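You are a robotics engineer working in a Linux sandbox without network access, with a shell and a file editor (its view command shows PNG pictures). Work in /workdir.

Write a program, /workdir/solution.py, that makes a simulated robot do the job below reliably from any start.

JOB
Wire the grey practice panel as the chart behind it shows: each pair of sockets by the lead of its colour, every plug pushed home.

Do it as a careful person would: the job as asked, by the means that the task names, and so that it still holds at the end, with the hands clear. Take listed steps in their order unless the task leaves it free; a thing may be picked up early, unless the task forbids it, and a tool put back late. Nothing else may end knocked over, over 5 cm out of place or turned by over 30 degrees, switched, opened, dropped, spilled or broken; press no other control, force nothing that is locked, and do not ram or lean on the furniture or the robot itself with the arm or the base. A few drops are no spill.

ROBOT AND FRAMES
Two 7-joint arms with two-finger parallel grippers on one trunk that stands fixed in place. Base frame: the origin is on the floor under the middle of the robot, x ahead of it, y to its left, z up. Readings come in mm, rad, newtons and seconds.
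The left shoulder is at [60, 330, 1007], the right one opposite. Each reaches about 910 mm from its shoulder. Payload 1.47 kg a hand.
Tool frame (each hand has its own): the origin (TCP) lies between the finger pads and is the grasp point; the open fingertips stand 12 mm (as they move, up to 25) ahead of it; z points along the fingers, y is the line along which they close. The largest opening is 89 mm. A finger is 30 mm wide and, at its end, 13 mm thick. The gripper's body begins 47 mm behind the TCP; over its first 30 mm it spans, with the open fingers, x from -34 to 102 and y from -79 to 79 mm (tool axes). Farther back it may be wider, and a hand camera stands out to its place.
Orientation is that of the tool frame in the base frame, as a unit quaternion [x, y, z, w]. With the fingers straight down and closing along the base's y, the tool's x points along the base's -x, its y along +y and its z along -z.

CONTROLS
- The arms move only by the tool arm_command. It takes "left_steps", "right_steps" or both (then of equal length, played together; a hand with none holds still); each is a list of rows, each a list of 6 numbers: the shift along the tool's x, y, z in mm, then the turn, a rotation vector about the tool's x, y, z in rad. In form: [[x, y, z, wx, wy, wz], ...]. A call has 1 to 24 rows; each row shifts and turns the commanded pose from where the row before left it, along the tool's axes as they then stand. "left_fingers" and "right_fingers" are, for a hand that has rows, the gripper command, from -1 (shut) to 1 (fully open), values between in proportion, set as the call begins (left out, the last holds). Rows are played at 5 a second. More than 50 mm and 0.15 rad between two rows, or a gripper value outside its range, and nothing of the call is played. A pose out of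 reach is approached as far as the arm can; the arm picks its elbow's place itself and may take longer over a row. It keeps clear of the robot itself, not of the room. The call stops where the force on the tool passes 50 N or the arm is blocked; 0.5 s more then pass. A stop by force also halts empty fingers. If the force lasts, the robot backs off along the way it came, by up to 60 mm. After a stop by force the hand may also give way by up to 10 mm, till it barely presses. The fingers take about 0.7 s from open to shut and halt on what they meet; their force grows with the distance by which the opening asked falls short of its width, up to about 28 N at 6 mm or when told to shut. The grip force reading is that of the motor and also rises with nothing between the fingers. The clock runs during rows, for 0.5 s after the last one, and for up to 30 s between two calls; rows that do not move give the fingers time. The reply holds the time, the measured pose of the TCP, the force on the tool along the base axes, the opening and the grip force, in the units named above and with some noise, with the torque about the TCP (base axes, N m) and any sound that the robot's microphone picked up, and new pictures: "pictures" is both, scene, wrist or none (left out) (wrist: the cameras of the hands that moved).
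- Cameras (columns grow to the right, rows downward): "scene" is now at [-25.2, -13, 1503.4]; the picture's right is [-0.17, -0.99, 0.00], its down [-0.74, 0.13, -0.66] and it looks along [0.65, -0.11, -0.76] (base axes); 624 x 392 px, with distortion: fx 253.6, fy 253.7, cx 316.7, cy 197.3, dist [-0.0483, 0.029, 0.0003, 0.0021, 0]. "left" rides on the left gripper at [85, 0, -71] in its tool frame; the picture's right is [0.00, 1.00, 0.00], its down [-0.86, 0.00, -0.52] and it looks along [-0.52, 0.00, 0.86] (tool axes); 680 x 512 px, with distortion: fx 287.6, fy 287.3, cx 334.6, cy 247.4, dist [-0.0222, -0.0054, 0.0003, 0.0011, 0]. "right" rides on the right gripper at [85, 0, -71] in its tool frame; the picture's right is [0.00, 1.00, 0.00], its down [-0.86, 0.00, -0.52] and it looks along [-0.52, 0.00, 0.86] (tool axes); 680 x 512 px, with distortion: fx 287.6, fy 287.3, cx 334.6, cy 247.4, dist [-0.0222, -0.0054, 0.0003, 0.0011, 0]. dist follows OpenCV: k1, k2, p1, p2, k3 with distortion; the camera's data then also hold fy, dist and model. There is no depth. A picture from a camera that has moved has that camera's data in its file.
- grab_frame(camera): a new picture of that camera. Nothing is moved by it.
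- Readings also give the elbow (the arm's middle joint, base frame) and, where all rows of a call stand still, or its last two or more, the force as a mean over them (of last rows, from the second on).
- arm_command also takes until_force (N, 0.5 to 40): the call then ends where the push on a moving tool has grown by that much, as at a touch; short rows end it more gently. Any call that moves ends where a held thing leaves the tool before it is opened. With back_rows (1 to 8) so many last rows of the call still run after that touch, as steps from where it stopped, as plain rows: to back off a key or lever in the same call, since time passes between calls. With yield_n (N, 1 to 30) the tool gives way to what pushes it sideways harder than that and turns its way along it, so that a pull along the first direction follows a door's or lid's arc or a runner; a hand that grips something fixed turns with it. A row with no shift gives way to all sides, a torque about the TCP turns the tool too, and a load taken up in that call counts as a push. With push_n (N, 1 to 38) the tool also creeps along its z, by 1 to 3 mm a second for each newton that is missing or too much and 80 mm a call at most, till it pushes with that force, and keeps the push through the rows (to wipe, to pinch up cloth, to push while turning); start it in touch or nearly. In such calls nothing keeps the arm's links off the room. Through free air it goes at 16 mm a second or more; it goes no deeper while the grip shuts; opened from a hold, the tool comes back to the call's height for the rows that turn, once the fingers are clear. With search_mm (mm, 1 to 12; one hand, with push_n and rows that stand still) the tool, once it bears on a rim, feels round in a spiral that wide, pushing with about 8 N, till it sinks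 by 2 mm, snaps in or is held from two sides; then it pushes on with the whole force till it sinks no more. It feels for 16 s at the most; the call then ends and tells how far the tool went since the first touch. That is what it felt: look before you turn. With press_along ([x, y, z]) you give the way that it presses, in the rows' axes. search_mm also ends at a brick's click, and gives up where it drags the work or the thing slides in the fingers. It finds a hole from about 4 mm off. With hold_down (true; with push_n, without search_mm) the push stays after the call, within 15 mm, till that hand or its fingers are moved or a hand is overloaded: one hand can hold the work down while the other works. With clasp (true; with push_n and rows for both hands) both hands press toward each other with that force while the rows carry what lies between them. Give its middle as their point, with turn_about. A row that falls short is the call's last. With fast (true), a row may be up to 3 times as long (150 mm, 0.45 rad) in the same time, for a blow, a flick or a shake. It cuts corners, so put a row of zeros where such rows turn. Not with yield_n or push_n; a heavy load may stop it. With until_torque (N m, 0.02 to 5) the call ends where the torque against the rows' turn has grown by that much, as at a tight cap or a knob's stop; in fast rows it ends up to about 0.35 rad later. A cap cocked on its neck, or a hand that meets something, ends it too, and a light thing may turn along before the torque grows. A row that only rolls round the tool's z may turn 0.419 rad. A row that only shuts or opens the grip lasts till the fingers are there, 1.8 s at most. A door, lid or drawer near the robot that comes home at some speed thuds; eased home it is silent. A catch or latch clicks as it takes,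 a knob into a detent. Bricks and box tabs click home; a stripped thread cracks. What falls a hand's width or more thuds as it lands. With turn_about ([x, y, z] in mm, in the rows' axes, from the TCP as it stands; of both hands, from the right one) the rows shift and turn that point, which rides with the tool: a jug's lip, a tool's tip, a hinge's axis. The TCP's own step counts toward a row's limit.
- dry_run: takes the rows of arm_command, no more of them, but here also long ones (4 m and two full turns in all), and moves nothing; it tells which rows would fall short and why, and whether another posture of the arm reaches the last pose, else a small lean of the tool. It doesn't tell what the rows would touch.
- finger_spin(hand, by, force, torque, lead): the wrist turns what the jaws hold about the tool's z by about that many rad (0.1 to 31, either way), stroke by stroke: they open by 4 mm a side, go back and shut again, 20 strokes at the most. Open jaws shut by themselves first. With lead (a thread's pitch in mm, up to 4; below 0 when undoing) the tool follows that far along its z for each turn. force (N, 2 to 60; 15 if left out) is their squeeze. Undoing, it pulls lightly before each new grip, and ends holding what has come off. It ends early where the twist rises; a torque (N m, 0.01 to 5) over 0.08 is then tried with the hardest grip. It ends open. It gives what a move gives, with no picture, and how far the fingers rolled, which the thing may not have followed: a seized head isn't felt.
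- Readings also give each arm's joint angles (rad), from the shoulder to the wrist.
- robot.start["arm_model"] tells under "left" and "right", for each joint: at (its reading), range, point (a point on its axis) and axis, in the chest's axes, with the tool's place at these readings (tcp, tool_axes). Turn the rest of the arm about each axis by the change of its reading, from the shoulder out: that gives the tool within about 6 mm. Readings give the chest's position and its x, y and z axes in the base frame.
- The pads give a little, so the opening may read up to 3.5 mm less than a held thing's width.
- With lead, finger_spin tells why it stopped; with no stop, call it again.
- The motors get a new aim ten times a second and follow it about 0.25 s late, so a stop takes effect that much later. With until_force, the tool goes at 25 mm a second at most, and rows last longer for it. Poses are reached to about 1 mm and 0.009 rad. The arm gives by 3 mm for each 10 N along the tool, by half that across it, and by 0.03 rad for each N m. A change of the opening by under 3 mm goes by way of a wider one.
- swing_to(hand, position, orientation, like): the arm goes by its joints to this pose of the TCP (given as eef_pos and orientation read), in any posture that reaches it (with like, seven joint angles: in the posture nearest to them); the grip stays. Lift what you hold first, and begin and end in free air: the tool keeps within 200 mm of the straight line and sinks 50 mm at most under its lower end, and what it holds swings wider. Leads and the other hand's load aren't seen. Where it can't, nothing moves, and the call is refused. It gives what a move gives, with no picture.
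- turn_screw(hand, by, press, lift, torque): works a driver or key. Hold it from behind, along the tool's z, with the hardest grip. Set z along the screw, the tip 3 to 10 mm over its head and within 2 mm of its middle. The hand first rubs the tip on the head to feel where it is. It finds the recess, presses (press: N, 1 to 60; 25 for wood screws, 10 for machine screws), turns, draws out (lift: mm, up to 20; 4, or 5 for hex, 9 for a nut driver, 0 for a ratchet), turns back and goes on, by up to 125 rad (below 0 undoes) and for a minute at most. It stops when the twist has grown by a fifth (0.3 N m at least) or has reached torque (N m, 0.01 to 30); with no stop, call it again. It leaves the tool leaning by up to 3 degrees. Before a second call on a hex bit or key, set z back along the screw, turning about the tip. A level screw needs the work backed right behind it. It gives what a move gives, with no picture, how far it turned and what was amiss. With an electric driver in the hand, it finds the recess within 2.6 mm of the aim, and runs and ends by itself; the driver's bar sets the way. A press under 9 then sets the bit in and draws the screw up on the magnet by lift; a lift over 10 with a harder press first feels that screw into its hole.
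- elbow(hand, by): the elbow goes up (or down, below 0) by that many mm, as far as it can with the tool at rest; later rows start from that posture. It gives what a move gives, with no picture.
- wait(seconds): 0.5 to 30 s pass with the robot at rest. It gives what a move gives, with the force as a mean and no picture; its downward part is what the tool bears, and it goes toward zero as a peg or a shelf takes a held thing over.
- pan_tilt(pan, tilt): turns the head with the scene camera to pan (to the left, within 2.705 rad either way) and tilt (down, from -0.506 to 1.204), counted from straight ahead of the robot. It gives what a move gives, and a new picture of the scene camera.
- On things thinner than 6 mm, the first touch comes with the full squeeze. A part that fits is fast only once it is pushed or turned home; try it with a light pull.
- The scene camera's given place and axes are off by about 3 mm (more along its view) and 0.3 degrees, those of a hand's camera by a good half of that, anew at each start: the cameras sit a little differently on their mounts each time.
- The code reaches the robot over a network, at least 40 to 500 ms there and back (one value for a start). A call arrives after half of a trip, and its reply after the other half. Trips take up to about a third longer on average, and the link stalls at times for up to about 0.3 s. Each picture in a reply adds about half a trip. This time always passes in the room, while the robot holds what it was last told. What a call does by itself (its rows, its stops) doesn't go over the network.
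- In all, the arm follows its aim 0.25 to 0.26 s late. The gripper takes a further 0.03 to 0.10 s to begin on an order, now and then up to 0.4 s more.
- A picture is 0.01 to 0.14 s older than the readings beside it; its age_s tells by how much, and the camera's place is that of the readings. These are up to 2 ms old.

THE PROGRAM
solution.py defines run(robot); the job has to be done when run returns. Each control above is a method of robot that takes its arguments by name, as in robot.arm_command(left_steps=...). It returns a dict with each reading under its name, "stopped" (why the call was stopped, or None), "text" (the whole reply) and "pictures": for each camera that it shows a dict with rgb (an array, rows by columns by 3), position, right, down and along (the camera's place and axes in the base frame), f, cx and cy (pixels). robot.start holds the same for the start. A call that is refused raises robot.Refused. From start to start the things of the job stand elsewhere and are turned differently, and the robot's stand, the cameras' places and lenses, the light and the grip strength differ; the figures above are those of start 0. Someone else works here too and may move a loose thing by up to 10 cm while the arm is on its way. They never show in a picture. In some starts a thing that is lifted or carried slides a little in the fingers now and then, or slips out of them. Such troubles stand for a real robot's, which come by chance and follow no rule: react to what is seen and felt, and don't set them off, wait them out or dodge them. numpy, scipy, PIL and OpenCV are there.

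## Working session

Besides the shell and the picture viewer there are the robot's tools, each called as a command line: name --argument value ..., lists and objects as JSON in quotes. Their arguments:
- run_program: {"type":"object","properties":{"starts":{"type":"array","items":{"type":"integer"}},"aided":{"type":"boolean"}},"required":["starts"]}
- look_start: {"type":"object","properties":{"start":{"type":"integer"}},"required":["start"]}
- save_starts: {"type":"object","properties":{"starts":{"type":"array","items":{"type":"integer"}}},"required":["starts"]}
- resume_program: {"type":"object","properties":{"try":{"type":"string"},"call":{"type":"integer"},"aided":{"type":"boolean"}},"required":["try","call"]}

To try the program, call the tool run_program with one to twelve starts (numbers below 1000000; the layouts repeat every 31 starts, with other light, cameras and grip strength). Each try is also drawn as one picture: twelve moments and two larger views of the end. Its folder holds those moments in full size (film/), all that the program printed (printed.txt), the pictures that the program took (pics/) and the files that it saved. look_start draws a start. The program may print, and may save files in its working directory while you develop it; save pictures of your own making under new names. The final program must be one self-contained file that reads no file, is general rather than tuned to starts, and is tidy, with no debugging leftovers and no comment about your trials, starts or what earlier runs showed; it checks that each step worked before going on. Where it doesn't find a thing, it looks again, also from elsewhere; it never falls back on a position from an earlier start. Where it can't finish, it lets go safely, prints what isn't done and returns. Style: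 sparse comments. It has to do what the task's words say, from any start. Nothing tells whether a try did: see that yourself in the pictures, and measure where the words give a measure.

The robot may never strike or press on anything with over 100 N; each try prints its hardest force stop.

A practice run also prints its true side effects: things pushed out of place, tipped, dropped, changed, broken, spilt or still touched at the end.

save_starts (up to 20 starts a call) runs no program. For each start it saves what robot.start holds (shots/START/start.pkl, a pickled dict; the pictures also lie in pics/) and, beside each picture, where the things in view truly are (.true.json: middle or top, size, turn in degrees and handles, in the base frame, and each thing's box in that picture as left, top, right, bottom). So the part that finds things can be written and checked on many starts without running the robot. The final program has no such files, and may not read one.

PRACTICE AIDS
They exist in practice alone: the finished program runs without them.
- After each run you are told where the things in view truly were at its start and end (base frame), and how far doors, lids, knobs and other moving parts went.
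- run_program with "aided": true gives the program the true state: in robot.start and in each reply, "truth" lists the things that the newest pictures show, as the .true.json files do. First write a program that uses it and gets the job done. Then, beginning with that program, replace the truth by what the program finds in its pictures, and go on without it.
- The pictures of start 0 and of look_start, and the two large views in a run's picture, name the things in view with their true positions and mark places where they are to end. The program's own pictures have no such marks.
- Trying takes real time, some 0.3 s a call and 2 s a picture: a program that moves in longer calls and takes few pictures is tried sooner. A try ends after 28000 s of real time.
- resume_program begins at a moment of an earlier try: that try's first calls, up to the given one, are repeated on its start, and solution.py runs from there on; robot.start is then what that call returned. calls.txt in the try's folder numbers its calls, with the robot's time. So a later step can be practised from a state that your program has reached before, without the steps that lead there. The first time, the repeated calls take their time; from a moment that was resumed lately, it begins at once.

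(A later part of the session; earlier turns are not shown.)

```bash
cd /workdir && cat p4_job.py
```

```text
SURVEY = (((-150, 100, 220), 15), ((-150, -100, 220), 15), ((-45, 0, 220), -10))
TURNED = (((-160, 100, 220), -28, 15), ((-160, -100, 220), 28, 15), ((-60, 0, 220), 0, 0),
          ((-70, 0, 140), 0, 10))
LIGHT, PULL = 4., 4.                # N
PUSHES = (13., 18., 23.)
AIM = 1.                            # the hand sinks by this much as it pushes
HOPS = (((0, 0), (2.3, 0), (-2.3, 0), (0, 2.3), (0, -2.3), (0, -5)),      # for each row: left and up
        ((0, 0), (0, -2.3), (0, 2.3), (2.3, 0), (-2.3, 0), (0, -5)))


class Unfinished(Exception):
    pass


class Move:
    """A hand takes a lead by a grip, toward a socket; if not direct, it only lays it down nearer."""

    def __init__(self, cost, hand, grip, socket, direct, route):
        self.cost, self.hand, self.grip = cost, hand, grip
        self.socket, self.direct, self.route = socket, direct, route


class Job:
    def __init__(self, robot):
        readings = dict(robot.start)
        self.hands = [Hand(robot, side, readings) for side in SHOULDERS]
        self.hand = self.hands[1]
        self.panel = self.markings = self.bench = self.scene = None
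        self.wiring, self.order = {}, []
        self.heard, self.snapped, self.unchecked = set(), set(), set()
        self.pushed, self.shifted, self.stuck, self.failures = [], [], [], []

    def use(self, hand):
        for other in self.hands:
            if other is not hand:
                other.park()
        self.hand = hand
        return hand

    def nearest(self, point):
        return min(self.hands, key=lambda hand: hand.distance(point))

    def find_panel(self):
        for y in (0, -220, 220):
            hand = self.use(self.hands[int(y < 0)] if y else self.hand)
            view = hand.look_from(Pose([420, y, TABLE + 230], 0, 20))
            score, panel = search_panel([view], np.arange(440, 780, 2.5), y + np.arange(-300, 300, 2.5),
                                        np.arange(-30, 31.))
            if score > 4:
                self.panel = fit_panel([view], panel, lift=.3)[0]
                return
        raise Unfinished('the panel was not found')

    def set_up(self):
        for hand in self.hands:
            hand.park()
        self.find_panel()
        for hand in sorted(self.hands, key=lambda hand: hand is not self.hand):
            views = self.calibrate(self.use(hand))
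        self.bench = Bench(self.panel, find_tapes(views[:3], self.panel))
        self.markings = Markings(views, self.panel)
        for x, y, z in ((-110, 0, 360), (-150, 60, 400), (-80, -60, 340), (-180, 0, 330)):
            self.wiring = read_chart(self.look([x, y, z], 0, 55))
            if self.wiring:
                return
        raise Unfinished('the chart could not be read')

    def look(self, place, yaw, pitch):
        pose = Pose(self.panel.world(place), self.panel.heading + yaw, pitch)
        return self.hand.look_from(self.hand.pulled_in(pose))

    def calibrate(self, hand):
        for _ in range(3):
            views = [self.look(*pose) for pose in TURNED]
            mount, panel, misfit = fit_mount(views, self.panel)
            dev.note('mount', hand.side, mount[:3], mount[3:] * 100, misfit, panel.world([65, 0, 0]), panel.heading)  #D
            if misfit < .3:
                hand.mount, self.panel = mount, panel
                for view in views:
                    view.origin, view.axes = view.mounted(mount)
                return views
            self.find_panel()
        raise Unfinished('the sockets could not be measured')

    def follow_panel(self, views):
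        likeness, panel = self.markings.follow(views, self.panel)
        if likeness < .8:
            likeness, panel = self.markings.search(views, self.panel)
        dev.note('  likeness', likeness)  #D
        if likeness > .7:
            self.panel = panel

    def survey(self, aside, back=65.):
        poses = [Pose(self.panel.world([x - back * (y != 0), y + aside, z]), self.panel.heading, pitch)
                 for (x, y, z), pitch in SURVEY]
        if max(self.hand.distance(pose.point) for pose in poses) > 720:
            self.use(self.nearest(poses[2].point))
        hand = self.hand
        if hand.awkward():
            hand.park()
        shift = max((hand.pulled_in(pose, 670).point - pose.point for pose in poses), key=np.linalg.norm)
        poses[:2] = sorted(poses[:2], key=lambda pose: abs(pose.point[1] - hand.pose.point[1]))
        views = [hand.look_from(pose.shifted(shift)) for pose in poses]
        for view in views:
            view.hide_tapes(self.bench.tapes)
        self.follow_panel(views)
        self.scene = scene = Scene(views, self.panel, self.bench, self.wiring, self.snapped)
        excess = scene.excess()
        flush = {socket for socket in excess if excess[socket] < min(.7 + .8 * self.pushed.count(socket), 2.3)}
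        self.snapped = {socket for socket in flush | (self.snapped - set(excess))
                        if socket in self.heard and socket in scene.seated and scene.gap(socket) < 3.5}
        self.unchecked -= set(excess)
        dev.note('SURVEY', self.panel.world([65, 0, 0]), self.panel.heading, 'seated', ' '.join('%d%d:%.1f/%.1f/%.2f' % (*s, excess.get(s, np.nan), self.scene.gap(s), p.score) for s, p in self.scene.seated.items()))  #D
        dev.note('  loose', ' '.join('%s(%d,%d,%.1f h%d t%d %.2f)' % (COLOURS[p.colour][0], *self.panel.local(p.centre), p.heading, p.tilt, p.score) for ps in self.scene.loose.values() for p in ps))  #D
        dev.store('scene', panel=[*self.panel.origin, self.panel.heading], mounts={h.side: h.mount for h in self.hands}, tapes=self.bench.tapes, front=[*self.bench.front.origin, self.bench.front.heading], snapped=set(self.snapped), wiring=self.wiring, leads=self.scene.leads, plugs=[(p.colour, p.centre, p.axis, p.score) for p in self.scene.plugs])  #D

    def open_ends(self):
        return [(k, socket) for k, sockets in self.wiring.items() for socket in sockets
                if socket not in self.snapped]

    def queue(self):
        """The leads yet to be wired, in order; one that is begun is finished first."""
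        seated = {k: sum(socket in self.scene.seated for socket in sockets) for k, sockets in self.wiring.items()}
        begun, untouched = ([k for k in seated if seated[k] == count] for count in (1, 0))
        return [*begun, *best_order(self.scene, untouched)]

    def moves(self):
        """All that could be done next, the best first. A lead's lower plug goes in before its upper."""
        scene, moves = self.scene, []
        for rank, k in enumerate(self.order):
            socket = next(socket for socket in self.wiring[k] if socket not in scene.seated)
            base = 2 * (rank > 0) + .3 * rank
            for plug in scene.loose[k]:
                grip = grip_on(scene, plug)
                cost = base + 1.5 * max(.75 - plug.score, 0)
                if abs(plug.tilt) < 28:
                    moves += self.by_each_hand(cost + sum(scene.snags(plug).values()), grip, socket, True)
                moves += self.by_each_hand(cost + 1.1 + abs(plug.tilt) / 100, grip, socket, False)
            for plug in (scene.loose[k] or [None]) * (rank < 2):
                for grip in cable_grips(scene, k, plug):
                    moves += self.by_each_hand(base + (1.3 if plug else 1.8), grip, socket, False)
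        return sorted((move for move in moves if move.cost < 9), key=lambda move: move.cost)

    def by_each_hand(self, cost, grip, socket, direct):
        cost += grip.cost + .7 * sum(k == grip.colour and np.linalg.norm(place - grip.target) < 12
                                     for k, place in self.failures)
        cost += .2 * self.shifted.count(socket) * (not direct)
        ends = self.wiring[grip.colour]
        first = not any(end in self.scene.seated for end in ends)

        # A twisted lead hangs close to the face, where a later plug would pinch it.
        left, right = sorted(col for _, col in ends)
        overhangs = not first and any((0, col) not in self.scene.seated for col in range(left, right + 1))
        moves = []
        for hand in self.hands:
            reach = hand.distance(grip.pose.point)
            if direct:
                reach = max(reach, hand.distance(self.seat(socket).point))
            if reach < 760:
                extra, route = flight(self.scene, grip, hand) if direct and first else (0, [])
                extra += max(reach - 640, 0) / 500 + .3 * (reach > 715) + .05 * (hand is not self.hand)
                turn = abs(hand.yaw_for(grip.pose.point, grip.pose.yaw) - self.panel.heading)
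                extra += turn / 500 + 2 * (turn > 200 and overhangs and grip.plug is not None)
                moves.append(Move(cost + extra, hand, grip, socket, direct, route))
        return moves

    def seat(self, socket, reach=REACH):
        """The hand's pose with a held plug home in a socket."""
        return Pose(self.panel.socket(socket) + [-HOME - BACK, 0, reach] @ self.panel.axes, self.panel.heading)

    def feasible(self, move):
        hand = self.use(move.hand)
        grip = move.grip.turn_to(hand.yaw_for(move.grip.pose.point, move.grip.pose.yaw))
        path = [grip.entry.at_height(TABLE + 200), grip.entry, grip.pose, grip.exit.at_height(CARRY)]
        if move.direct:
            seat = self.seat(move.socket)
            path += [*move.route, seat.at_height(CARRY + 25), seat.shifted(8 * self.panel.axes[0])]
        return hand.reaches(*path)

    def work(self):
        looks = itertools.cycle([(170, 65), (-170, 65), (0, 0), (170, -60), (-170, -60), (0, 110)])
        idle = 0
        self.survey(0)
        for _ in range(60):
            if not self.open_ends():
                if not self.unchecked or idle > 2:
                    return
                idle += 1
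                self.survey(np.clip(self.scene.across(self.panel.socket(min(self.unchecked))), -100, 100)
                            + 45 * (idle - 2), 0)
                continue
            proud = [socket for _, socket in self.open_ends() if socket in self.scene.seated
                     and self.pushed.count(socket) < 4]
            if proud:
                self.push_again(proud[0])
                self.unchecked = set(SOCKETS)
                self.survey(0, 0)
                continue
            self.order = self.queue()
            if not self.order:
                raise Unfinished('not every plug would go home')
            dev.note('  order', ''.join(COLOURS[k][0] for k in self.order), [(COLOURS[p.colour][0], int(self.scene.across(p.centre)), {COLOURS[k][0]: round(float(v), 1) for k, v in self.scene.snags(p).items() if v}) for ps in self.scene.loose.values() for p in ps if any(self.scene.snags(p).values())])  #D
            move = next((move for move in self.moves()[:12] if self.feasible(move)), None)
            if move is None or (idle < 2 and not self.scene.loose[self.order[0]]):
                idle += 1
                if idle > 12:
                    raise Unfinished('no way to take the remaining plugs was found')
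                self.bench.margin = 15 if idle <= 6 else 130
                self.survey(*next(looks))
                continue
            idle = 0
            aside = self.carry_out(move)
            self.unchecked = set(SOCKETS)
            self.survey(np.clip(aside / 2, -110, 110), 65 if self.open_ends() else 0)
        raise Unfinished('too many tries')

    def carry_out(self, move):
        """Makes a move; tells how far aside the next plug is to be looked for."""
        hand, k, scene = move.hand, move.grip.colour, self.scene
        dev.note('MOVE', COLOURS[k], move.socket, hand.side, 'direct' if move.direct else 'shift', 'plug' if move.grip.plug else 'cable', move.cost, self.panel.local(move.grip.target), 'yaw %.0f' % move.grip.pose.yaw, [tuple(self.panel.local(p.point)[:2].astype(int).tolist()) for p in move.route[1::2]])  #D
        grip = self.look_closer(move)
        done = grip is not None and self.take(grip)
        if done:
            reach = float((grip.target - hand.pose.point) @ hand.axes[:, 2])
            if move.direct and 11.5 < hand.read('grip_width') < 14.2:
                done = self.plug_in(grip, move, reach)
            else:
                done = self.lay_aside(grip, move.socket, reach)
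                self.shifted.append(move.socket)
        if not done:
            dev.note('FAILED')  #D
            self.failures.append((k, (grip or move.grip).target))
        last = hand.pose.point
        self.let_go()
        if move.socket not in self.snapped:
            return scene.across(last)
        if move.route:
            return scene.across(move.route[-2].point)
        return next((scene.across(plug.centre) for later in self.order if later != k
                     for plug in scene.loose[later]), 0)

    def look_closer(self, move):
        """The grip as planned again with a view from above it; None if the lead is no longer there."""
        hand, grip, views = move.hand, move.grip, list(self.scene.views)
        k = grip.colour
        for _ in range(2):
            above = Pose([*grip.pose.point[:2], max(CARRY, grip.pose.point[2] + 70)], grip.pose.yaw)
            hand.move(above.at_height(max(above.point[2], TABLE + 190)), rest=0, opening=OPEN)
            hand.unwind()
            views.append(hand.look_from(above, OPEN))
            views[-1].hide_tapes(self.bench.tapes)
            self.scene = Scene(views, self.panel, self.bench, self.wiring, self.snapped)
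            if grip.plug:
                grips = [grip_on(self.scene, plug) for plug in self.scene.loose[k] if plug.shows_in(views[-1])]
            else:
                grips = [new for plug in self.scene.loose[k] or [None] for new in cable_grips(self.scene, k, plug)]
            grips = [new for new in grips if np.linalg.norm(new.target - grip.target) < 20 and new.cost < 9]
            if not grips:
                return None
            new = min(grips, key=lambda new: new.cost + np.linalg.norm(new.target - grip.target) / 20
                      + abs(wrap(new.pose.yaw - grip.pose.yaw)) / 90)
            turn = wrap(new.pose.yaw - grip.pose.yaw)
            dev.note('  closer', new.target - grip.target, 'turn', float(turn), 'pitch', new.pose.pitch, 'cost', float(grip.cost), float(new.cost), 'entry', frame_of(new.pose) @ (new.entry.point - new.pose.point), 'exit', frame_of(new.pose) @ (new.exit.point - new.pose.point), 'z', new.pose.point[2], new.plug and new.plug.score)  #D
            if new.cost > max(grip.cost + .6, 1.3):
                return None
            grip = new.turn_to(grip.pose.yaw + turn)
            if abs(turn) < 12:
                return grip
            if not hand.reaches(grip.entry, grip.pose):
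                return None
        return None

    def take(self, grip):
        hand = self.hand
        above = grip.entry.at_height(hand.pose.point[2])
        ready = grip.entry.at_height(max(grip.entry.point[2], grip.pose.point[2] + 17))
        if not (hand.move(above, ready, rest=0, until_force=LIGHT) and hand.settle(ready, until_force=LIGHT)):
            return False
        hand.move(grip.entry, grip.over, grip.pose, step=10, rest=0, until_force=LIGHT)
        if hand.off(grip.pose) < 4:
            width = hand.grip(SHUT)
            dev.note('  width', width)  #D
            if (4 < width < 14.6) if grip.plug else (.8 < width < 6):
                return True
            hand.grip(OPEN)
        if np.linalg.norm((hand.pose.point - grip.entry.point)[:2]) > 4:
            hand.move(hand.pose.at_height(grip.over.point[2]), grip.entry, rest=0, until_force=LIGHT)
        return False

    def carry(self, grip, *path):
        """Draws the held lead out and along the path. Where it catches, it is brought back."""
        hand = self.hand
        height = max(CARRY, grip.pose.point[2] + 40)
        lifted = Pose([*grip.exit.point[:2], height], grip.exit.yaw)
        clear = lifted.shifted(-max(self.panel.local(lifted.point)[0] + 60, 0) * self.panel.axes[0])
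        force = min(PULL + sum(k == grip.colour for k, _ in self.failures) / 2, 7)
        hand.move(hand.pose.shifted(2.5 * UP), rest=0)
        start = [pose.at_height(max(pose.point[2], hand.pose.point[2])) for pose in (grip.over, grip.exit)]
        if all(self.pull(pose, force) or self.pull(pose, force) for pose in [*start, lifted, clear, *path]):
            return True
        if self.holds():
            here = hand.pose
            if np.linalg.norm((here.point - grip.exit.point)[:2]) > 30 and here.point[2] > height - 45:
                level = max(height, here.point[2])
                hand.move(*(pose.at_height(level) for pose in (here, clear, lifted)), rest=0, until_force=PULL + 3)
            hand.move(Pose([*hand.pose.point[:2], grip.pose.point[2]], hand.pose.yaw, grip.pose.pitch),
                      rest=0, until_force=LIGHT)
        return False

    def pull(self, pose, force):
        hand = self.hand
        there = hand.off(pose) < 2.5 and abs(pose.yaw - hand.pose.yaw) < 5
        return self.holds() and (there or hand.move(pose, rest=0, until_force=force)) and self.holds()

    def holds(self):
        return self.hand.read('grip_width') > .8

    def spot_for(self, grip, socket, reach):
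        hands = [self.hand, self.nearest(self.seat(socket).point)]
        yaw = None if grip.plug else self.hand.pose.yaw
        spot = free_spot(self.scene, grip, hands, socket, yaw)
        dev.note('  spot', self.panel.local(spot.point), spot.yaw)  #D
        return spot.at_height(TABLE + max(TIP + 1, reach + (BARREL if grip.plug else CABLE)))

    def lay_aside(self, grip, socket, reach):
        spot = self.spot_for(grip, socket, reach)
        if not self.carry(grip, spot.at_height(CARRY)):
            return False
        self.hand.move(spot, rest=0, until_force=LIGHT)
        return True

    def plug_in(self, grip, move, reach):
        hand, socket = self.hand, move.socket
        near = self.seat(socket, reach).shifted(-23 * self.panel.axes[0])
        way = way_to_socket(self.scene, grip.colour, near, self.stuck.count(socket) % 2)
        dev.note('  side', self.panel.axes @ (way[1].point - near.point), 'reach', reach)  #D
        if not self.carry(grip, *move.route, way[0]):
            return False
        if hand.move(*way[1:], until_force=PULL) and self.holds():
            hand.settle(near, until_force=PULL)
            if hand.off(near) < 6 and self.find_hole(socket, reach):
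                return True
        if self.holds():
            spot = self.spot_for(grip, socket, reach)
            way_out = way[::-1] if hand.off(near) < 20 else way[1::-1] if hand.off(way[0]) > 30 else []
            hand.move(*way_out, spot.at_height(CARRY), rest=0, until_force=PULL + 3)
            hand.move(hand.pose.at_height(spot.point[2]), rest=0, until_force=LIGHT)
        return False

    def line_up(self, socket, reach):
        """The hand's pose with the held plug home; None if the plug sits badly or the panel has moved."""
        hand, panel = self.hand, self.panel
        hand.play(np.zeros((1, 6)))
        view = hand.look()
        hold = held_plug(view, hand.pose.point + hand.axes @ [-BACK, 0, reach], hand.axes)
        seen, agreeing = fit_panel([view], panel, lift=20)
        moved = (seen.socket(socket) - panel.socket(socket)) * [1, 1, 0] * (agreeing > 15)
        dev.note('  hold', hold and np.array(hold), 'rims', agreeing, panel.axes @ moved)  #D
        if hold is None or np.linalg.norm(moved) > (6 if agreeing > 25 else 9):
            return None
        slip, aside, rise = hold
        pitch = np.clip(-rise, -6 * (hand.distance(hand.pose.point) < 660), 6) * (abs(rise) > 3)
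        pin = tool_axes(panel.heading, pitch) @ [-BACK - slip - PIN, aside * (agreeing > 15), reach - rise]
        return Pose(panel.socket(socket) + moved + [PIN - HOME, 0, AIM] @ panel.axes - pin, panel.heading, pitch)

    def short_of(self, home):
        return float((home.point - self.hand.pose.point) @ self.panel.axes[0])

    def push(self, socket, line, home, force):
        """Pushes along a line into a socket; tells whether the plug was heard to snap home."""
        hand, ahead = self.hand, self.panel.axes[0]
        goal = line.shifted(ahead * ((home.point - line.point) @ ahead + 12))
        reply = hand.play(hand.rows([goal], 2, 6.5), until_force=force)
        dev.moved(hand, goal, reply, force)  #D
        dev.note('  push', self.short_of(home), self.panel.axes @ (hand.pose.point - line.point))  #D
        if 'snap' in reply['text'] and self.short_of(home) < 8:
            self.heard.add(socket)
            self.snapped.add(socket)
        return socket in self.snapped

    def find_hole(self, socket, reach):
        """Tries the pin at its socket's middle, then round it; tells whether it went in."""
        hand = self.hand
        for left, up in HOPS[socket[0]]:
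            home = self.line_up(socket, reach)
            if home is None:
                break
            line = start = home.shifted([-23, left, up] @ self.panel.axes)
            hand.settle(line, until_force=PULL)
            if hand.off(line) > 5:
                continue
            for force in PUSHES:
                if self.push(socket, line, home, force):
                    return True
                if self.short_of(home) > 12 or not (home := self.line_up(socket, reach)) or self.short_of(home) > 9.5:
                    break
                if force == PUSHES[-1]:
                    self.stuck.append(socket)
                    hand.move(start, step=5, rest=0)
                    return False

                # The plug has jammed askew; let go, it straightens in its socket.
                hand.grip(OPEN - 3)
                if hand.grip(SHUT) < 11:
                    return False
                line = hand.pose
            hand.move(start, step=5, rest=0)
        return False

    def push_again(self, socket):
        """Takes a plug that stands in its socket once more and pushes it home."""
        ahead, plug = self.panel.axes[0], self.scene.seated[socket]
        plug.centre = self.panel.socket(socket) - (HOME + 1 + max(self.scene.gap(socket), 0)) * ahead
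        grip = Grip(self.scene, plug.colour, plug.centre - BACK * ahead, self.panel.heading, 0, plug)
        hand = self.use(self.nearest(grip.pose.point))
        dev.note('PUSH AGAIN', socket, grip.cost, frame_of(grip.pose) @ (grip.entry.point - grip.pose.point))  #D
        hand.move(grip.entry.at_height(TABLE + 190), rest=0, opening=OPEN)
        if self.take(grip):
            self.push(socket, hand.pose, self.seat(socket), PUSHES[min(self.pushed.count(socket), 2)])
        self.pushed.append(socket)
        self.let_go()

    def come_free(self):
        """Opens the fingers and lifts them; where a cable clings, tries again wider and from beside."""
        hand = self.hand
        start = hand.pose
        for n in range(7):
            if hand.read('grip_width') < OPEN + 8 * n - 3:
                hand.grip(OPEN + 8 * n)
            if n:
                beside = start.shifted(15 * direction(start.yaw + 90 + 90 * n))
                hand.move(start.shifted(5 * UP), beside, rest=0, until_force=LIGHT)
            top = hand.pose.at_height(max(hand.pose.point[2], TABLE + 190))
            if hand.move(top, rest=0, until_force=LIGHT + n / 2) and hand.grip(SHUT) < .8:
                return True
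        hand.grip(OPEN)
        return False

    def let_go(self):
        if not self.come_free():
            raise Unfinished('a cable clings to the fingers')

    def finish(self):
        hand = self.hand
        if (hand.pose.point[2] > TABLE + 180 and not self.holds()) or self.come_free():
            hand.park()


def run(robot):
    job = Job(robot)
    try:
        job.set_up()
        job.work()
        print('All ten plugs are home.')
    except Exception as trouble:
        import traceback; dev.note(traceback.format_exc())  #D
        left = [f'{COLOURS[k]} in {("lower", "upper")[row]} socket {col + 1}' for k, (row, col) in job.open_ends()]
        print(f'Stopped: {trouble}. Not done: {", ".join(left) or "all leads"}.')
    job.finish()
```

```bash
cd /workdir && cat p3_plan.py
```

```text
HOME = 13.                  # a plug's middle stands so far before the face when it is home
BACK, REACH = 8.5, 19.5     # the TCP's place behind and above a held plug's middle
TIP, PAD_HALF, PAD = 25., 15., 7.
CARRY = TABLE + 118
FLIGHT = TABLE + 372        # a lead held this high by one plug hangs clear of the table
HANG = 58.                  # its other plug then hangs so far behind the TCP


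class Bench:
    """The work place: the table before the panel as first seen, between its tapes."""

    def __init__(self, panel, tapes):
        self.front, self.tapes, self.margin = panel, tapes, 15.

    def beyond(self, points):
        sides = [(points - point) @ normal for point, normal in self.tapes]
        return np.max(sides + [np.abs(self.front.local(points)[..., 1]) - 400], 0)


class Scene:
    """What a set of views shows of the leads."""

    def __init__(self, views, panel, bench, wiring, snapped):
        self.views, self.panel, self.bench, self.wiring = views, panel, bench, wiring
        self.seated, self.loose, self.leads = {}, {}, {}
        for k, sockets in wiring.items():
            self.leads[k], radii = trace_lead(views, panel, k, self.possible)
            found = {socket: self.plug_in(socket, k, socket in snapped) for socket in sockets}
            found = {socket: plug for socket, plug in found.items() if plug}
            self.seated.update(found)
            self.loose[k] = find_plugs(views, panel, k, self.leads[k], radii, list(found.values()))
        self.plugs = [*self.seated.values(), *itertools.chain(*self.loose.values())]

    def possible(self, points):
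        x, y, z = np.moveaxis(self.panel.local(points), -1, 0)
        ceiling = np.where(np.abs(y) < HALF_WIDTH + 25, np.clip(125 + .45 * x, 40, 150), 35)
        return (z < ceiling) & (x > -340) & (x < DEPTH + 40) & (self.bench.beyond(points) < self.bench.margin)

    def plug_in(self, socket, k, expected):
        """The plug of this colour in a socket, if there is one."""
        ahead = self.panel.axes[0]
        centres = self.panel.socket(socket) - np.outer(HOME + np.arange(-2, 15), ahead)
        scores = outline_score(self.views, k, centres, np.tile(ahead, (len(centres), 1)), slack=5)
        plug = Plug(k, centres[scores.argmax()], ahead).refitted(self.views, (.05, .7, .7, .7, .7))
        if plug.score > .4 and np.abs(self.panel.axes @ (plug.centre - centres[0]))[1:].max() < 4:
            return plug
        plug, shown = Plug(k, centres[2], ahead), []
        for view in self.views:
            pixel = view.pixel(view.project(plug.at(np.linspace(REAR, FRONT - 4, 8)))[0])
            shown += list((view.label[pixel] == k)[~view.field(k)[1][pixel]])
        return plug if expected and (len(shown) < 5 or np.mean(shown) > .6) else None

    def gap(self, socket):
        return (self.panel.socket(socket) - self.seated[socket].centre) @ self.panel.axes[0] - HOME

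    def excess(self):
        """How far each seated plug stands out beyond the usual, where its front can be seen."""
        bands = {}
        for socket, plug in self.seated.items():
            found = [dark_band(view, self.panel, socket, plug.colour, aside)
                     for view in self.views for aside in (-2.5, 0, 2.5)]
            found = [band for band in found if band is not None]
            if len(found) > 1:
                bands[socket] = np.median(found)
        usual = np.clip(np.median([1.1, *bands.values()]), .4, 1.5)
        return {socket: band - usual for socket, band in bands.items()}

    def across(self, point):
        return self.panel.local(point)[1]

    def course(self, plugs):
        return np.concatenate([half_course(self.leads[plug.colour], plug)[::way] for plug, way in zip(plugs, (1, -1))])

    def snags(self, plug):
        """How badly each other loose lead would be caught up if a lead were lifted by this plug."""
        own = self.course(sorted(self.loose[plug.colour], key=lambda end: end is not plug))
        snags = dict.fromkeys(self.loose, 0.)
        for k, plugs in self.loose.items():
            if plugs and k != plug.colour:
                below = [sum(largest_piece(view, k, place, 7) - largest_piece(view, plug.colour, place, 7)
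                             for view in self.views) > 0 for place in crossings(own, self.course(plugs))]

                # Passing under a lead and then over it hooks it; the other way round, it slips out.
                snags[k] = sum(under * (.3 if all(below[n:]) else 1.3) for n, under in enumerate(below))
        return snags

    def others(self, k):
        return np.concatenate([points for colour, points in self.leads.items() if colour != k])

    def barrels(self, but=None):
        spines = [plug.at(np.arange(REAR - 3, FRONT, 4)) for plug in self.plugs if plug is not but]
        return np.concatenate(spines + [np.zeros((0, 3))])

    def pins(self, but=None):
        spines = [plug.at(np.arange(FRONT + 3, PIN, 2)) for plug in self.plugs if plug is not but]
        return np.concatenate(spines + [np.zeros((0, 3))])


def frame_of(pose):
    return np.array([direction(pose.yaw), direction(pose.yaw + 90), UP])


def about(pose, points):
    """The points near a pose as ahead of it, left of it, and their heights."""
    q = (points - pose.point * [1, 1, 0]) @ frame_of(pose).T
    return q[(np.abs(q[:, 0] + 30) < 140) & (np.abs(q[:, 1]) < 80)]


def crowding(points, places, half):
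    """From 0 to 1, how far points reach into an upright shaft standing on each place."""
    places = np.atleast_2d(places)
    inside = (half - np.abs(points[:, :2] - places[:, None, :2])).min(-1, initial=99)
    reach = np.clip(np.minimum(inside, points[:, 2] - places[:, None, 2]) / 3.5, 0, 1)
    return np.sort(np.c_[reach, np.zeros((len(places), 3))], 1)[:, -3:].mean(1)


def fouls_panel(panel, pose, shifts):
    """Whether the gripper would meet the panel or its upper plugs, at each shift from a pose."""
    axes = tool_axes(pose.yaw, pose.pitch)
    fingers = np.r_[grid((-15, 0, 15), (-17, 0, 17), [TIP]), grid((-9, 9), (-27, 27), [0])]
    body = grid(np.linspace(-34, 102, 6), np.linspace(-58, 58, 5), [-47])
    fingers, body = ((part @ axes.T + pose.point) + shifts[:, None] for part in (fingers, body))
    x, y, z = np.moveaxis(panel.local(body), -1, 0)
    upper_plugs = (x > ROWS[1][0] - 45) & (np.abs(y) < 2 * PITCH + 10) & (z < ROWS[1][1] + 9)
    return ((fingers[..., 2] < panel.floor(fingers, 3) - .5).any(1)
            | (upper_plugs | (body[..., 2] < panel.floor(body, 3) + 2)).any(1))


class Grip:
    """Where the fingers close on a lead, and the way in and out past the other cables."""

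    def __init__(self, scene, k, target, heading, tilt=0., plug=None):
        self.colour, self.target, self.plug, self.tether = k, target, plug, LENGTH
        panel, own = scene.panel, scene.leads[k]
        line = plug or Plug(k, target, direction(heading, tilt))
        own = own[line.distance(own, -45) > 9] if plug else own[np.linalg.norm(own - target, axis=1) > 24]
        soft = np.r_[scene.others(k), own, scene.pins(plug)]
        self.pose = Pose(target, heading, np.clip(tilt, -25, 25))
        half = np.array([PAD_HALF + 3, OPEN / 2 + PAD + 1.5])

        # Beside a close neighbour, the near finger keeps close to the plug.
        beside = about(self.pose, scene.barrels(plug))
        beside = beside[(np.abs(beside[:, 0]) < half[0]) & (np.abs(beside[:, 2] - target[2]) < 12), 1]
        left, right = (np.min(side * beside, where=side * beside > 0, initial=28) for side in (1, -1))
        self.pose = self.pose.shifted(np.clip(left - right, -2.8, 2.8) * direction(heading + 90))

        # The fingertips stop just above the table, or above a cable that passes under them.
        level = max(TABLE + 4.5, target[2] - 2)
        lying = crowding(about(self.pose, soft[soft[:, 2] < level]), [0, 0, target[2] - 14], half - 1)[0] > .5
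        lowest = panel.floor(target) + (1 if plug else .3)
        along = tool_axes(heading, self.pose.pitch)[:, 2]
        clearance = -TIP * along[2] + PAD_HALF * abs(np.sin(np.radians(self.pose.pitch)))
        self.pose = self.pose.shifted(-along * max(REACH + 2.8 * lying, (lowest + clearance - target[2]) / -along[2]))
        tips = self.pose.point[2] - clearance

        soft, own = about(self.pose, soft[soft[:, 2] >= level]), about(self.pose, own)
        hard = about(self.pose, scene.barrels(plug)) + [0, 0, 5]
        low, high = max(tips, TABLE + 5), max(tips, line.at([REAR, FRONT])[:, 2].max() + BARREL + 2.5)
        entries = np.array([[0, 0, tips]])
        if plug:
            entries = np.r_[entries, grid(np.arange(-120, 50, 4), [0], [low]),
                            grid(np.arange(-60, 61, 6), np.arange(-42, 43, 6), [high])]
        shifts = np.c_[entries[:, :2], entries[:, 2] - tips] @ frame_of(self.pose)
        length = np.linalg.norm(entries[:, :2], axis=1)
        cost = crowding(soft, entries - [0, 0, 2.5], half) + 9 * fouls_panel(panel, self.pose, shifts)
        cost += .1 * (length > 0) + .003 * length + .1 * (entries[:, 0] > 0) + .1 * (entries[:, 2] > low)
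        for level in np.unique(entries[:, 2]):
            cost[entries[:, 2] == level] += crowding(soft[soft[:, 2] < level + 1.5], [0, 0, tips - 2.5], half)
        swept = [entries * [share, share, 1] for share in np.linspace(0, 1, 5)]
        cost += 1.5 * np.max([crowding(hard, places, half + [2.5, 5]) for places in swept], 0)
        cost += .6 * np.max([crowding(own, places, half) for places in swept], 0)
        best = cost.argmin()
        self.cost = (cost[best] + 1.5 * crowding(hard, [0, 0, tips], half + 2.5)[0] + (.15 if plug else 1) * lying
                     + 9 * fouls_panel(panel, self.pose, np.zeros((1, 3)))[0])
        self.entry = self.pose.shifted(shifts[best])
        self.over = self.pose.shifted(shifts[best, 2] * UP)

        # Before it is lifted, the plug is drawn back from under what hangs over its front.
        draws = np.arange(0, 45, 5.) * (plug is not None and entries[best, 0] <= 0)
        fronts = np.c_[entries[best, 0] + 26 - draws, 0 * draws + entries[best, 1], 0 * draws + target[2]]
        draw = draws[(crowding(soft, fronts, np.array([18, 11])) + .005 * draws).argmin()]
        self.exit = self.entry.shifted(UP - draw * direction(heading))

    def turn_to(self, yaw):
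        self.pose.yaw = self.entry.yaw = self.over.yaw = self.exit.yaw = yaw
        return self


def grip_on(scene, plug):
    if abs(plug.tilt) < 4 and plug.centre[2] < TABLE + BARREL + 2:
        centre, tilt = np.r_[plug.centre[:2], TABLE + BARREL], 0.
    else:
        centre, tilt = plug.centre, plug.tilt
    target = centre - BACK * direction(plug.heading, tilt)
    return Grip(scene, plug.colour, target, plug.heading, tilt, plug)


def cable_grips(scene, k, plug):
    """Pinches on the cable near a loose plug or, if none is seen, far from the seated one."""
    points, grips = scene.leads[k], []
    seated = [scene.seated[socket] for socket in scene.wiring[k] if socket in scene.seated]
    if plug:
        places = follow_cable(points, plug)
    else:
        places = [(LENGTH - way, place) for end in seated for way, place in follow_cable(points, end)]
    for way, place in places[::2]:
        near = points[np.linalg.norm(points - place, axis=1) < 13]
        if way > 150 or len(near) < 12 or any(other.distance(place) < 19 for other in seated + scene.loose[k]):
            continue
        _, spread, axes = np.linalg.svd(near - near.mean(0), full_matrices=False)
        if spread[1] < .3 * spread[0] and abs(axes[0, 2]) < .6:
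            for along in (axes[0], -axes[0]):
                grips.append(Grip(scene, k, near.mean(0), float(heading_of(along))))
                grips[-1].cost += .005 * abs(way - 25)
                grips[-1].tether = LENGTH - way
    return grips


def free_spot(scene, grip, hands, socket, yaw=None):
    """Where to lay a plug down: in the clear, in the hands' reach, and within its lead's length."""
    front, k = scene.bench.front, grip.colour
    turns = np.arange(-60, 61, 30) + front.heading if yaw is None else [yaw]
    trials = grid(np.arange(-190, -70, 12.), np.arange(-300, 301, 12.), turns)
    spots, axes = front.world(trials * [1, 1, 0]) * [1, 1, 0] + TABLE * UP, direction(trials[:, 2])
    spines = spots[:, None] + np.linspace(-30, 36, 6)[:, None] * axes[:, None]
    room = cKDTree(np.r_[scene.others(k), scene.barrels(), [UP]][:, :2]).query(spines[..., :2])[0].min(1)
    cost = 2 * np.clip(1 - room / 36, 0, 1) + 9 * (scene.bench.beyond(spines).max(1) > -20)
    cost += 9 * (scene.panel.floor(spines, 30) > TABLE).any(1) + .002 * np.abs(trials[:, 0] + 160)
    cost += .003 * np.abs(wrap(trials[:, 2] - front.heading))
    cost += .001 * np.linalg.norm(spots - scene.panel.socket(socket), axis=1)
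    for hand in hands:
        cost += .05 * np.maximum(np.linalg.norm(spots[:, :2] - SHOULDERS[hand.side], axis=1) - 680, 0)
    for end in scene.wiring[k]:
        if end in scene.seated:
            span = np.linalg.norm(spots - 20 * axes - scene.seated[end].at(TAIL), axis=1)
            cost += .03 * np.maximum(span - grip.tether * 2 / 3, 0)
    cost += 9 * np.abs(hands[0].yaw_for(spots, trials[:, 2]) - trials[:, 2]) / 360 * (yaw is None)
    return Pose(spots[cost.argmin()], trials[cost.argmin(), 2])


def way_to_socket(scene, k, near, otherwise):
    """The way down to a pose before a socket: past the cables there, or in from beneath one that hugs the face."""
    soft = about(near, scene.others(k))
    shafts = grid([0, *range(-32, -81, -8)], np.arange(-36, 37, 4.), [near.point[2] - TIP])
    beneath = shafts[:, 0] < 0
    cost = (crowding(soft, shafts, np.array([20, 17])) + 3 * crowding(soft, shafts + [28, 0, 0], np.array([16, 10]))
            + .1 * (shafts[:, 1] != 0) + np.abs(shafts) @ [.003, .006, 0] + 1.1 * beneath)
    best = np.argmin(cost + 9 * otherwise * (beneath == beneath[cost.argmin()]))
    low = near.shifted(-9 * UP * beneath[best])
    down = low.shifted(shafts[best, :2] @ frame_of(near)[:2])
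    return [down.at_height(max(CARRY, near.point[2] + 22)), down, *[low] * int(beneath[best]), near]


def best_order(scene, leads):
    """The order in which the fewest leads must be drawn from under others, or from under finished loops."""
    ends, finished = {k: [] for k in leads}, [k for k in scene.wiring if k not in leads]
    spans = {k: sorted(scene.across(scene.panel.socket(socket)) for socket in sockets)
             for k, sockets in scene.wiring.items()}
    for plug in itertools.chain(*(scene.loose[k] for k in leads)):
        x, y, _ = scene.panel.local(plug.centre)
        loops = {k for k, (low, high) in spans.items() if x > -140 and low - 15 < y < high + 15}
        ends[plug.colour].append((loops, scene.snags(plug), abs(y)))

    def cost(order):
        total = 0.
        for n, k in enumerate(order):
            costs = [.25 * len(loops & {*finished, *order[:n]}) ** 1.5 + sum(snags[later] for later in order[n + 1:])
                     - n * aside / 5000 for loops, snags, aside in ends[k]] or [-n / 15]
            total += min(costs) + .3 * max(costs)
        return total

    return min(itertools.permutations(leads), key=cost)


def flight(scene, grip, hand):
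    """Cost and way of lifting a lead clear by one plug and setting its other plug down well before the panel."""
    panel, yaw = scene.panel, hand.yaw_for(grip.pose.point, grip.pose.yaw)
    lower, upper = (scene.across(panel.socket(socket)) for socket in scene.wiring[grip.colour])
    x, y, _ = panel.local(half_course(scene.leads[grip.colour], grip.plug)[-1])
    lift = Pose(panel.world([max(x, -230), y, 0]) + HANG * direction(yaw), yaw)

    backs, asides = grid([-195, -185], [*range(-195, -120, 10), *range(125, 200, 10)]).T
    spots = panel.world(np.c_[backs, lower + asides, 0 * backs])
    outward = np.outer(np.sign(asides), panel.axes[1])

    def room(points, along):
        spines = spots[:, None] + along[:, None] * outward[:, None]
        return cKDTree(np.r_[points, [UP]][:, :2]).query(spines[..., :2])[0]

    plugs = np.reshape([plug.centre for plug in scene.plugs if plug.colour != grip.colour], (-1, 3))
    reach = np.array([hand.distance(spot) for spot in spots + 30 * outward + HANG * panel.axes[0]])
    cost = (np.clip(2 - room(plugs, np.arange(-50, 41, 10.)).min(1) / 30, 0, 2)
            + 1.5 * np.clip(1 - room(scene.others(grip.colour), np.arange(REAR, FRONT + 1, 8)) / 15, 0, 1).mean(1)
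            + .3 * (asides * (upper - lower) < 0) + np.abs(np.abs(asides) - 185) / 250 + (-185 - backs) / 100
            + np.maximum(reach - 602, 0) / 20 + 9 * (scene.bench.beyond(spots + 30 * outward) > -40))
    best = cost.argmin()
    back, aside = backs[best] + HANG, asides[best] + 30 * np.sign(asides[best])
    route = [(min(back, panel.local(lift.point)[0]), y, FLIGHT), (back, lower + aside, FLIGHT),
             (back, lower + aside, FLIGHT - 35), (back - 10, lower + aside / 8, TABLE + 150)]
    route = [lift.at_height(FLIGHT), *(Pose(panel.world([x, y, z - TABLE]), panel.heading) for x, y, z in route)]
    return cost[best] / 3, [lift.at_height(TABLE + 150), *(hand.pulled_in(pose, 610) for pose in route)]
```

```bash
cd /workdir && cat p2_arm.py; cat crop.py; sed -n 270,345p runs/026_start101/calls.txt | cut -c1-220
```

```text
SHOULDERS = {'left': np.array([60., 330.]), 'right': np.array([60., -330.])}
SHUT, OPEN = 0., 20.
POSTURE = [-.18, -.71, 0, 2.47, 0, 1.39, -2.28]     # parked: elbow up, wrist clear of its stop


def tool_axes(yaw, pitch=0.):
    """Fingers down and the camera behind them, then pitched forward and turned by yaw."""
    return Rotation.from_euler('ZY', [yaw, 180 - pitch], degrees=True).as_matrix()


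class Pose:
    def __init__(self, point, yaw=0., pitch=0.):
        self.point, self.yaw, self.pitch = np.array(point, float), float(yaw), float(pitch)

    def shifted(self, shift):
        return Pose(self.point + shift, self.yaw, self.pitch)

    def at_height(self, z):
        return Pose([*self.point[:2], z], self.yaw, self.pitch)


class Hand:
    """One arm. Its yaw is counted without wrapping, as the wrist can turn more than half a turn."""

    def __init__(self, robot, side, readings):
        self.robot, self.side, self.readings = robot, side, readings
        self.outward = 1 if side == 'left' else -1
        self.mount = np.zeros(6)
        self.yaw = 0.

    def read(self, name):
        return self.readings[f'{self.side}_{name}']

    @property
    def axes(self):
        return Rotation.from_quat(self.read('orientation')).as_matrix()

    @property
    def pose(self):
        _, across, along = self.axes.T
        yaw = self.yaw + wrap(heading_of(across) - 90 - self.yaw)
        return Pose(self.read('eef_pos'), yaw, np.degrees(np.arctan2(along @ direction(yaw), -along[2])))

    def off(self, pose):
        return float(np.linalg.norm(self.pose.point - pose.point))

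    def rows(self, path, step, turn):
        last, axes, rows = self.pose, self.axes, []
        for goal in path:
            change = np.array([goal.yaw - last.yaw, goal.pitch - last.pitch])
            shift = goal.point - last.point
            count = int(np.ceil(max(np.linalg.norm(shift) / step, np.linalg.norm(change) / turn, .1)))
            for i in range(1, count + 1):
                new = tool_axes(*(change * i / count + [last.yaw, last.pitch]))
                rows.append([*(shift / count @ axes), *Rotation.from_matrix(axes.T @ new).as_rotvec()])
                axes = new
            last = goal
        return np.array(rows).reshape(-1, 6)

    def play(self, rows, opening=None, **options):
        for first in range(0, len(rows), 24):
            order = {f'{self.side}_steps': np.asarray(rows[first:first + 24], float).tolist()}
            if opening is not None:
                order[f'{self.side}_fingers'] = opening / 44.5 - 1
            reply = self.robot.arm_command(**order, **options)
            self.readings.update(reply)
            self.yaw = self.pose.yaw
            if reply['stopped']:
                break
        return reply

    def move(self, *path, step=40., rest=1, opening=None, **options):
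        """Follows the path; tells whether it got through without a stop."""
        rows = np.r_[self.rows(path, step, 6.5), np.zeros((rest, 6))]
        reply = self.play(rows, opening, **options)
        dev.moved(self, path[-1], reply, options)  #D
        return not reply['stopped']

    def settle(self, goal, within=1., **options):
        """Takes out what is left of the way to a pose."""
        for _ in range(3):
            turn = Rotation.from_matrix(self.axes.T @ tool_axes(goal.yaw, goal.pitch)).magnitude()
            if self.off(goal) < within and turn < .015:
                break
            if not self.move(goal, step=10, rest=0, **options):
                return False
        return self.off(goal) < within + 1.5

    def grip(self, opening):
        self.play(np.zeros((3, 6)), opening)
        return self.read('grip_width')

    def reaches(self, *path):
        answer = self.robot.dry_run(**{f'{self.side}_steps': self.rows(path, 1000, 45).tolist()})
        dev.note('dry', self.side, answer['text'][:150])  #D
        return 'fall short' not in answer['text']

    def distance(self, point):
        return float(np.linalg.norm(point[:2] - SHOULDERS[self.side]))

    def yaw_for(self, point, heading):
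        """The heading as a yaw on the side to which the wrist is free to turn."""
        bearing = heading_of(point[..., :2] - SHOULDERS[self.side])
        return bearing + self.outward * ((self.outward * (heading - bearing) + 32) % 360 - 32)

    def pulled_in(self, pose, reach=640.):
        """The pose, brought sideways toward the shoulder if it is too far from it."""
        ahead = pose.point[0] - SHOULDERS[self.side][0]
        room = np.sqrt(max(reach ** 2 - ahead ** 2, 0))
        middle = SHOULDERS[self.side][1]
        return pose.shifted([0, np.clip(pose.point[1], middle - room, middle + room) - pose.point[1], 0])

    def look(self):
        reply = self.robot.grab_frame(camera=self.side)
        dev.pic()  #D
        return View(reply['pictures'][self.side], self.pose.point, self.axes,
                    max(self.read('grip_width'), 0), self.mount)

    def look_from(self, pose, opening=SHUT):
        self.move(pose, rest=3, opening=opening)
        return self.look()

    def rise(self, z=TABLE + 200):
        if self.pose.point[2] < z - 10:
            self.move(self.pose.at_height(z), step=25, rest=0)

    def awkward(self):
        """Whether the shoulder has wound up, or the elbow has bent backward or swung out toward a wall."""
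        shoulder, joints = SHOULDERS[self.side], self.read('joint angles')
        outward = direction(heading_of(self.pose.point[:2] - shoulder) + 90 * self.outward)[:2]
        return abs(joints[0]) > 1.9 or joints[3] < .25 or (self.read('elbow')[:2] - shoulder) @ outward > 200

    def swing(self, pose, posture):
        """Goes by the joints; tells whether the robot would."""
        orientation = Rotation.from_matrix(tool_axes(pose.yaw)).as_quat()
        try:
            self.readings.update(self.robot.swing_to(hand=self.side, position=pose.point.tolist(),
                                                     orientation=orientation.tolist(), like=list(posture)))
        except self.robot.Refused:
            import traceback; dev.note('REFUSED', traceback.format_exc()[-200:])  #D
            return False
        self.yaw = pose.yaw
        dev.note('  swung', self.side, self.pose.point, self.read('joint angles'), self.readings['stopped'], self.readings['text'][-200:].replace('\n', '|'))  #D
        return True

    def unwind(self):
        """Turns the shoulder half round, with the hand where it is, if it is nearing its stop."""
        if self.read('joint angles')[0] > 1.6:
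            self.rise(TABLE + 250)
            first, second, third, *others = self.read('joint angles')
            dev.note('UNWIND', self.side, self.pose.point, self.read('joint angles'))  #D
            if self.pose.point[2] > TABLE + 230:
                self.swing(self.pose, [first - np.pi, -second, third + np.pi, *others])

    def park(self):
        home = Pose([330, 380 * self.outward, TABLE + 290], 60 * self.outward)
        if np.abs(np.subtract(self.read('joint angles'), POSTURE)).max() > .2:
            self.rise(TABLE + 250)
            if not self.swing(home, POSTURE):
                self.move(home, rest=0)
import sys
from dv import *
# crop.py cols scale x0 x1 y0 y1 run:p ...
cols,sc=int(sys.argv[1]),float(sys.argv[2]); x0,x1,y0,y1=map(int,sys.argv[3:7]); ims=[];names=[]
for a in sys.argv[7:]:
    r,p=a.split(':'); b,s=r.split('_'); im=loadpic(wrist(f'{b}_start{s}')[int(p)-1])['rgb'][::-1,::-1]; ims.append(im[y0:y1,x0:x1].copy()); names.append(a)
sheet(ims,cols,sc,flip=False,names=names)
270 682.2 s arm_command
271 686.7 s arm_command
272 687.7 s arm_command
273 688.7 s arm_command
274 689.7 s arm_command
275 690.8 s arm_command
276 691.1 s grab_frame
277 692.5 s arm_command
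278 696.7 s arm_command
279 698.3 s arm_command
280 704.6 s arm_command
281 706.2 s arm_command
282 707.6 s arm_command
283 711.5 s swing_to
284 714.9 s arm_command
285 715.2 s grab_frame
286 718.1 s arm_command
287 718.4 s grab_frame
288 721.1 s arm_command
289 721.5 s grab_frame
290 726.1 s arm_command
291 729.1 s swing_to
292 729.4 s dry_run
293 729.7 s dry_run
294 733.4 s arm_command
295 736.0 s arm_command
296 736.3 s grab_frame
297 743.4 s arm_command
298 744.4 s arm_command
299 745.4 s arm_command
300 747.2 s arm_command
301 748.9 s arm_command
302 749.9 s arm_command
303 754.4 s arm_command
304 755.4 s arm_command
305 761.6 s arm_command
306 766.1 s arm_command
307 767.7 s arm_command
308 775.0 s arm_command
309 776.7 s arm_command
310 778.7 s arm_command
311 779.0 s grab_frame
312 781.8 s arm_command
313 782.1 s grab_frame
314 785.5 s arm_command
315 785.8 s grab_frame
316 789.3 s arm_command
317 792.7 s swing_to
318 795.5 s arm_command
319 801.5 s arm_command
320 802.5 s arm_command
321 803.5 s arm_command
322 804.6 s arm_command
323 806.9 s arm_command
324 808.6 s arm_command
325 810.6 s arm_command
326 812.2 s arm_command
327 818.7 s arm_command
328 820.3 s arm_command
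329 822.5 s arm_command
330 822.8 s grab_frame
331 825.7 s arm_command
332 826.1 s grab_frame
333 828.6 s arm_command
334 829.0 s grab_frame
335 831.8 s dry_run
336 833.7 s arm_command
337 835.5 s arm_command
338 835.8 s grab_frame
339 841.5 s arm_command
340 842.6 s arm_command
341 844.5 s arm_command
342 846.1 s arm_command
343 847.1 s arm_command
344 851.5 s arm_command
345 859.2 s arm_command
```

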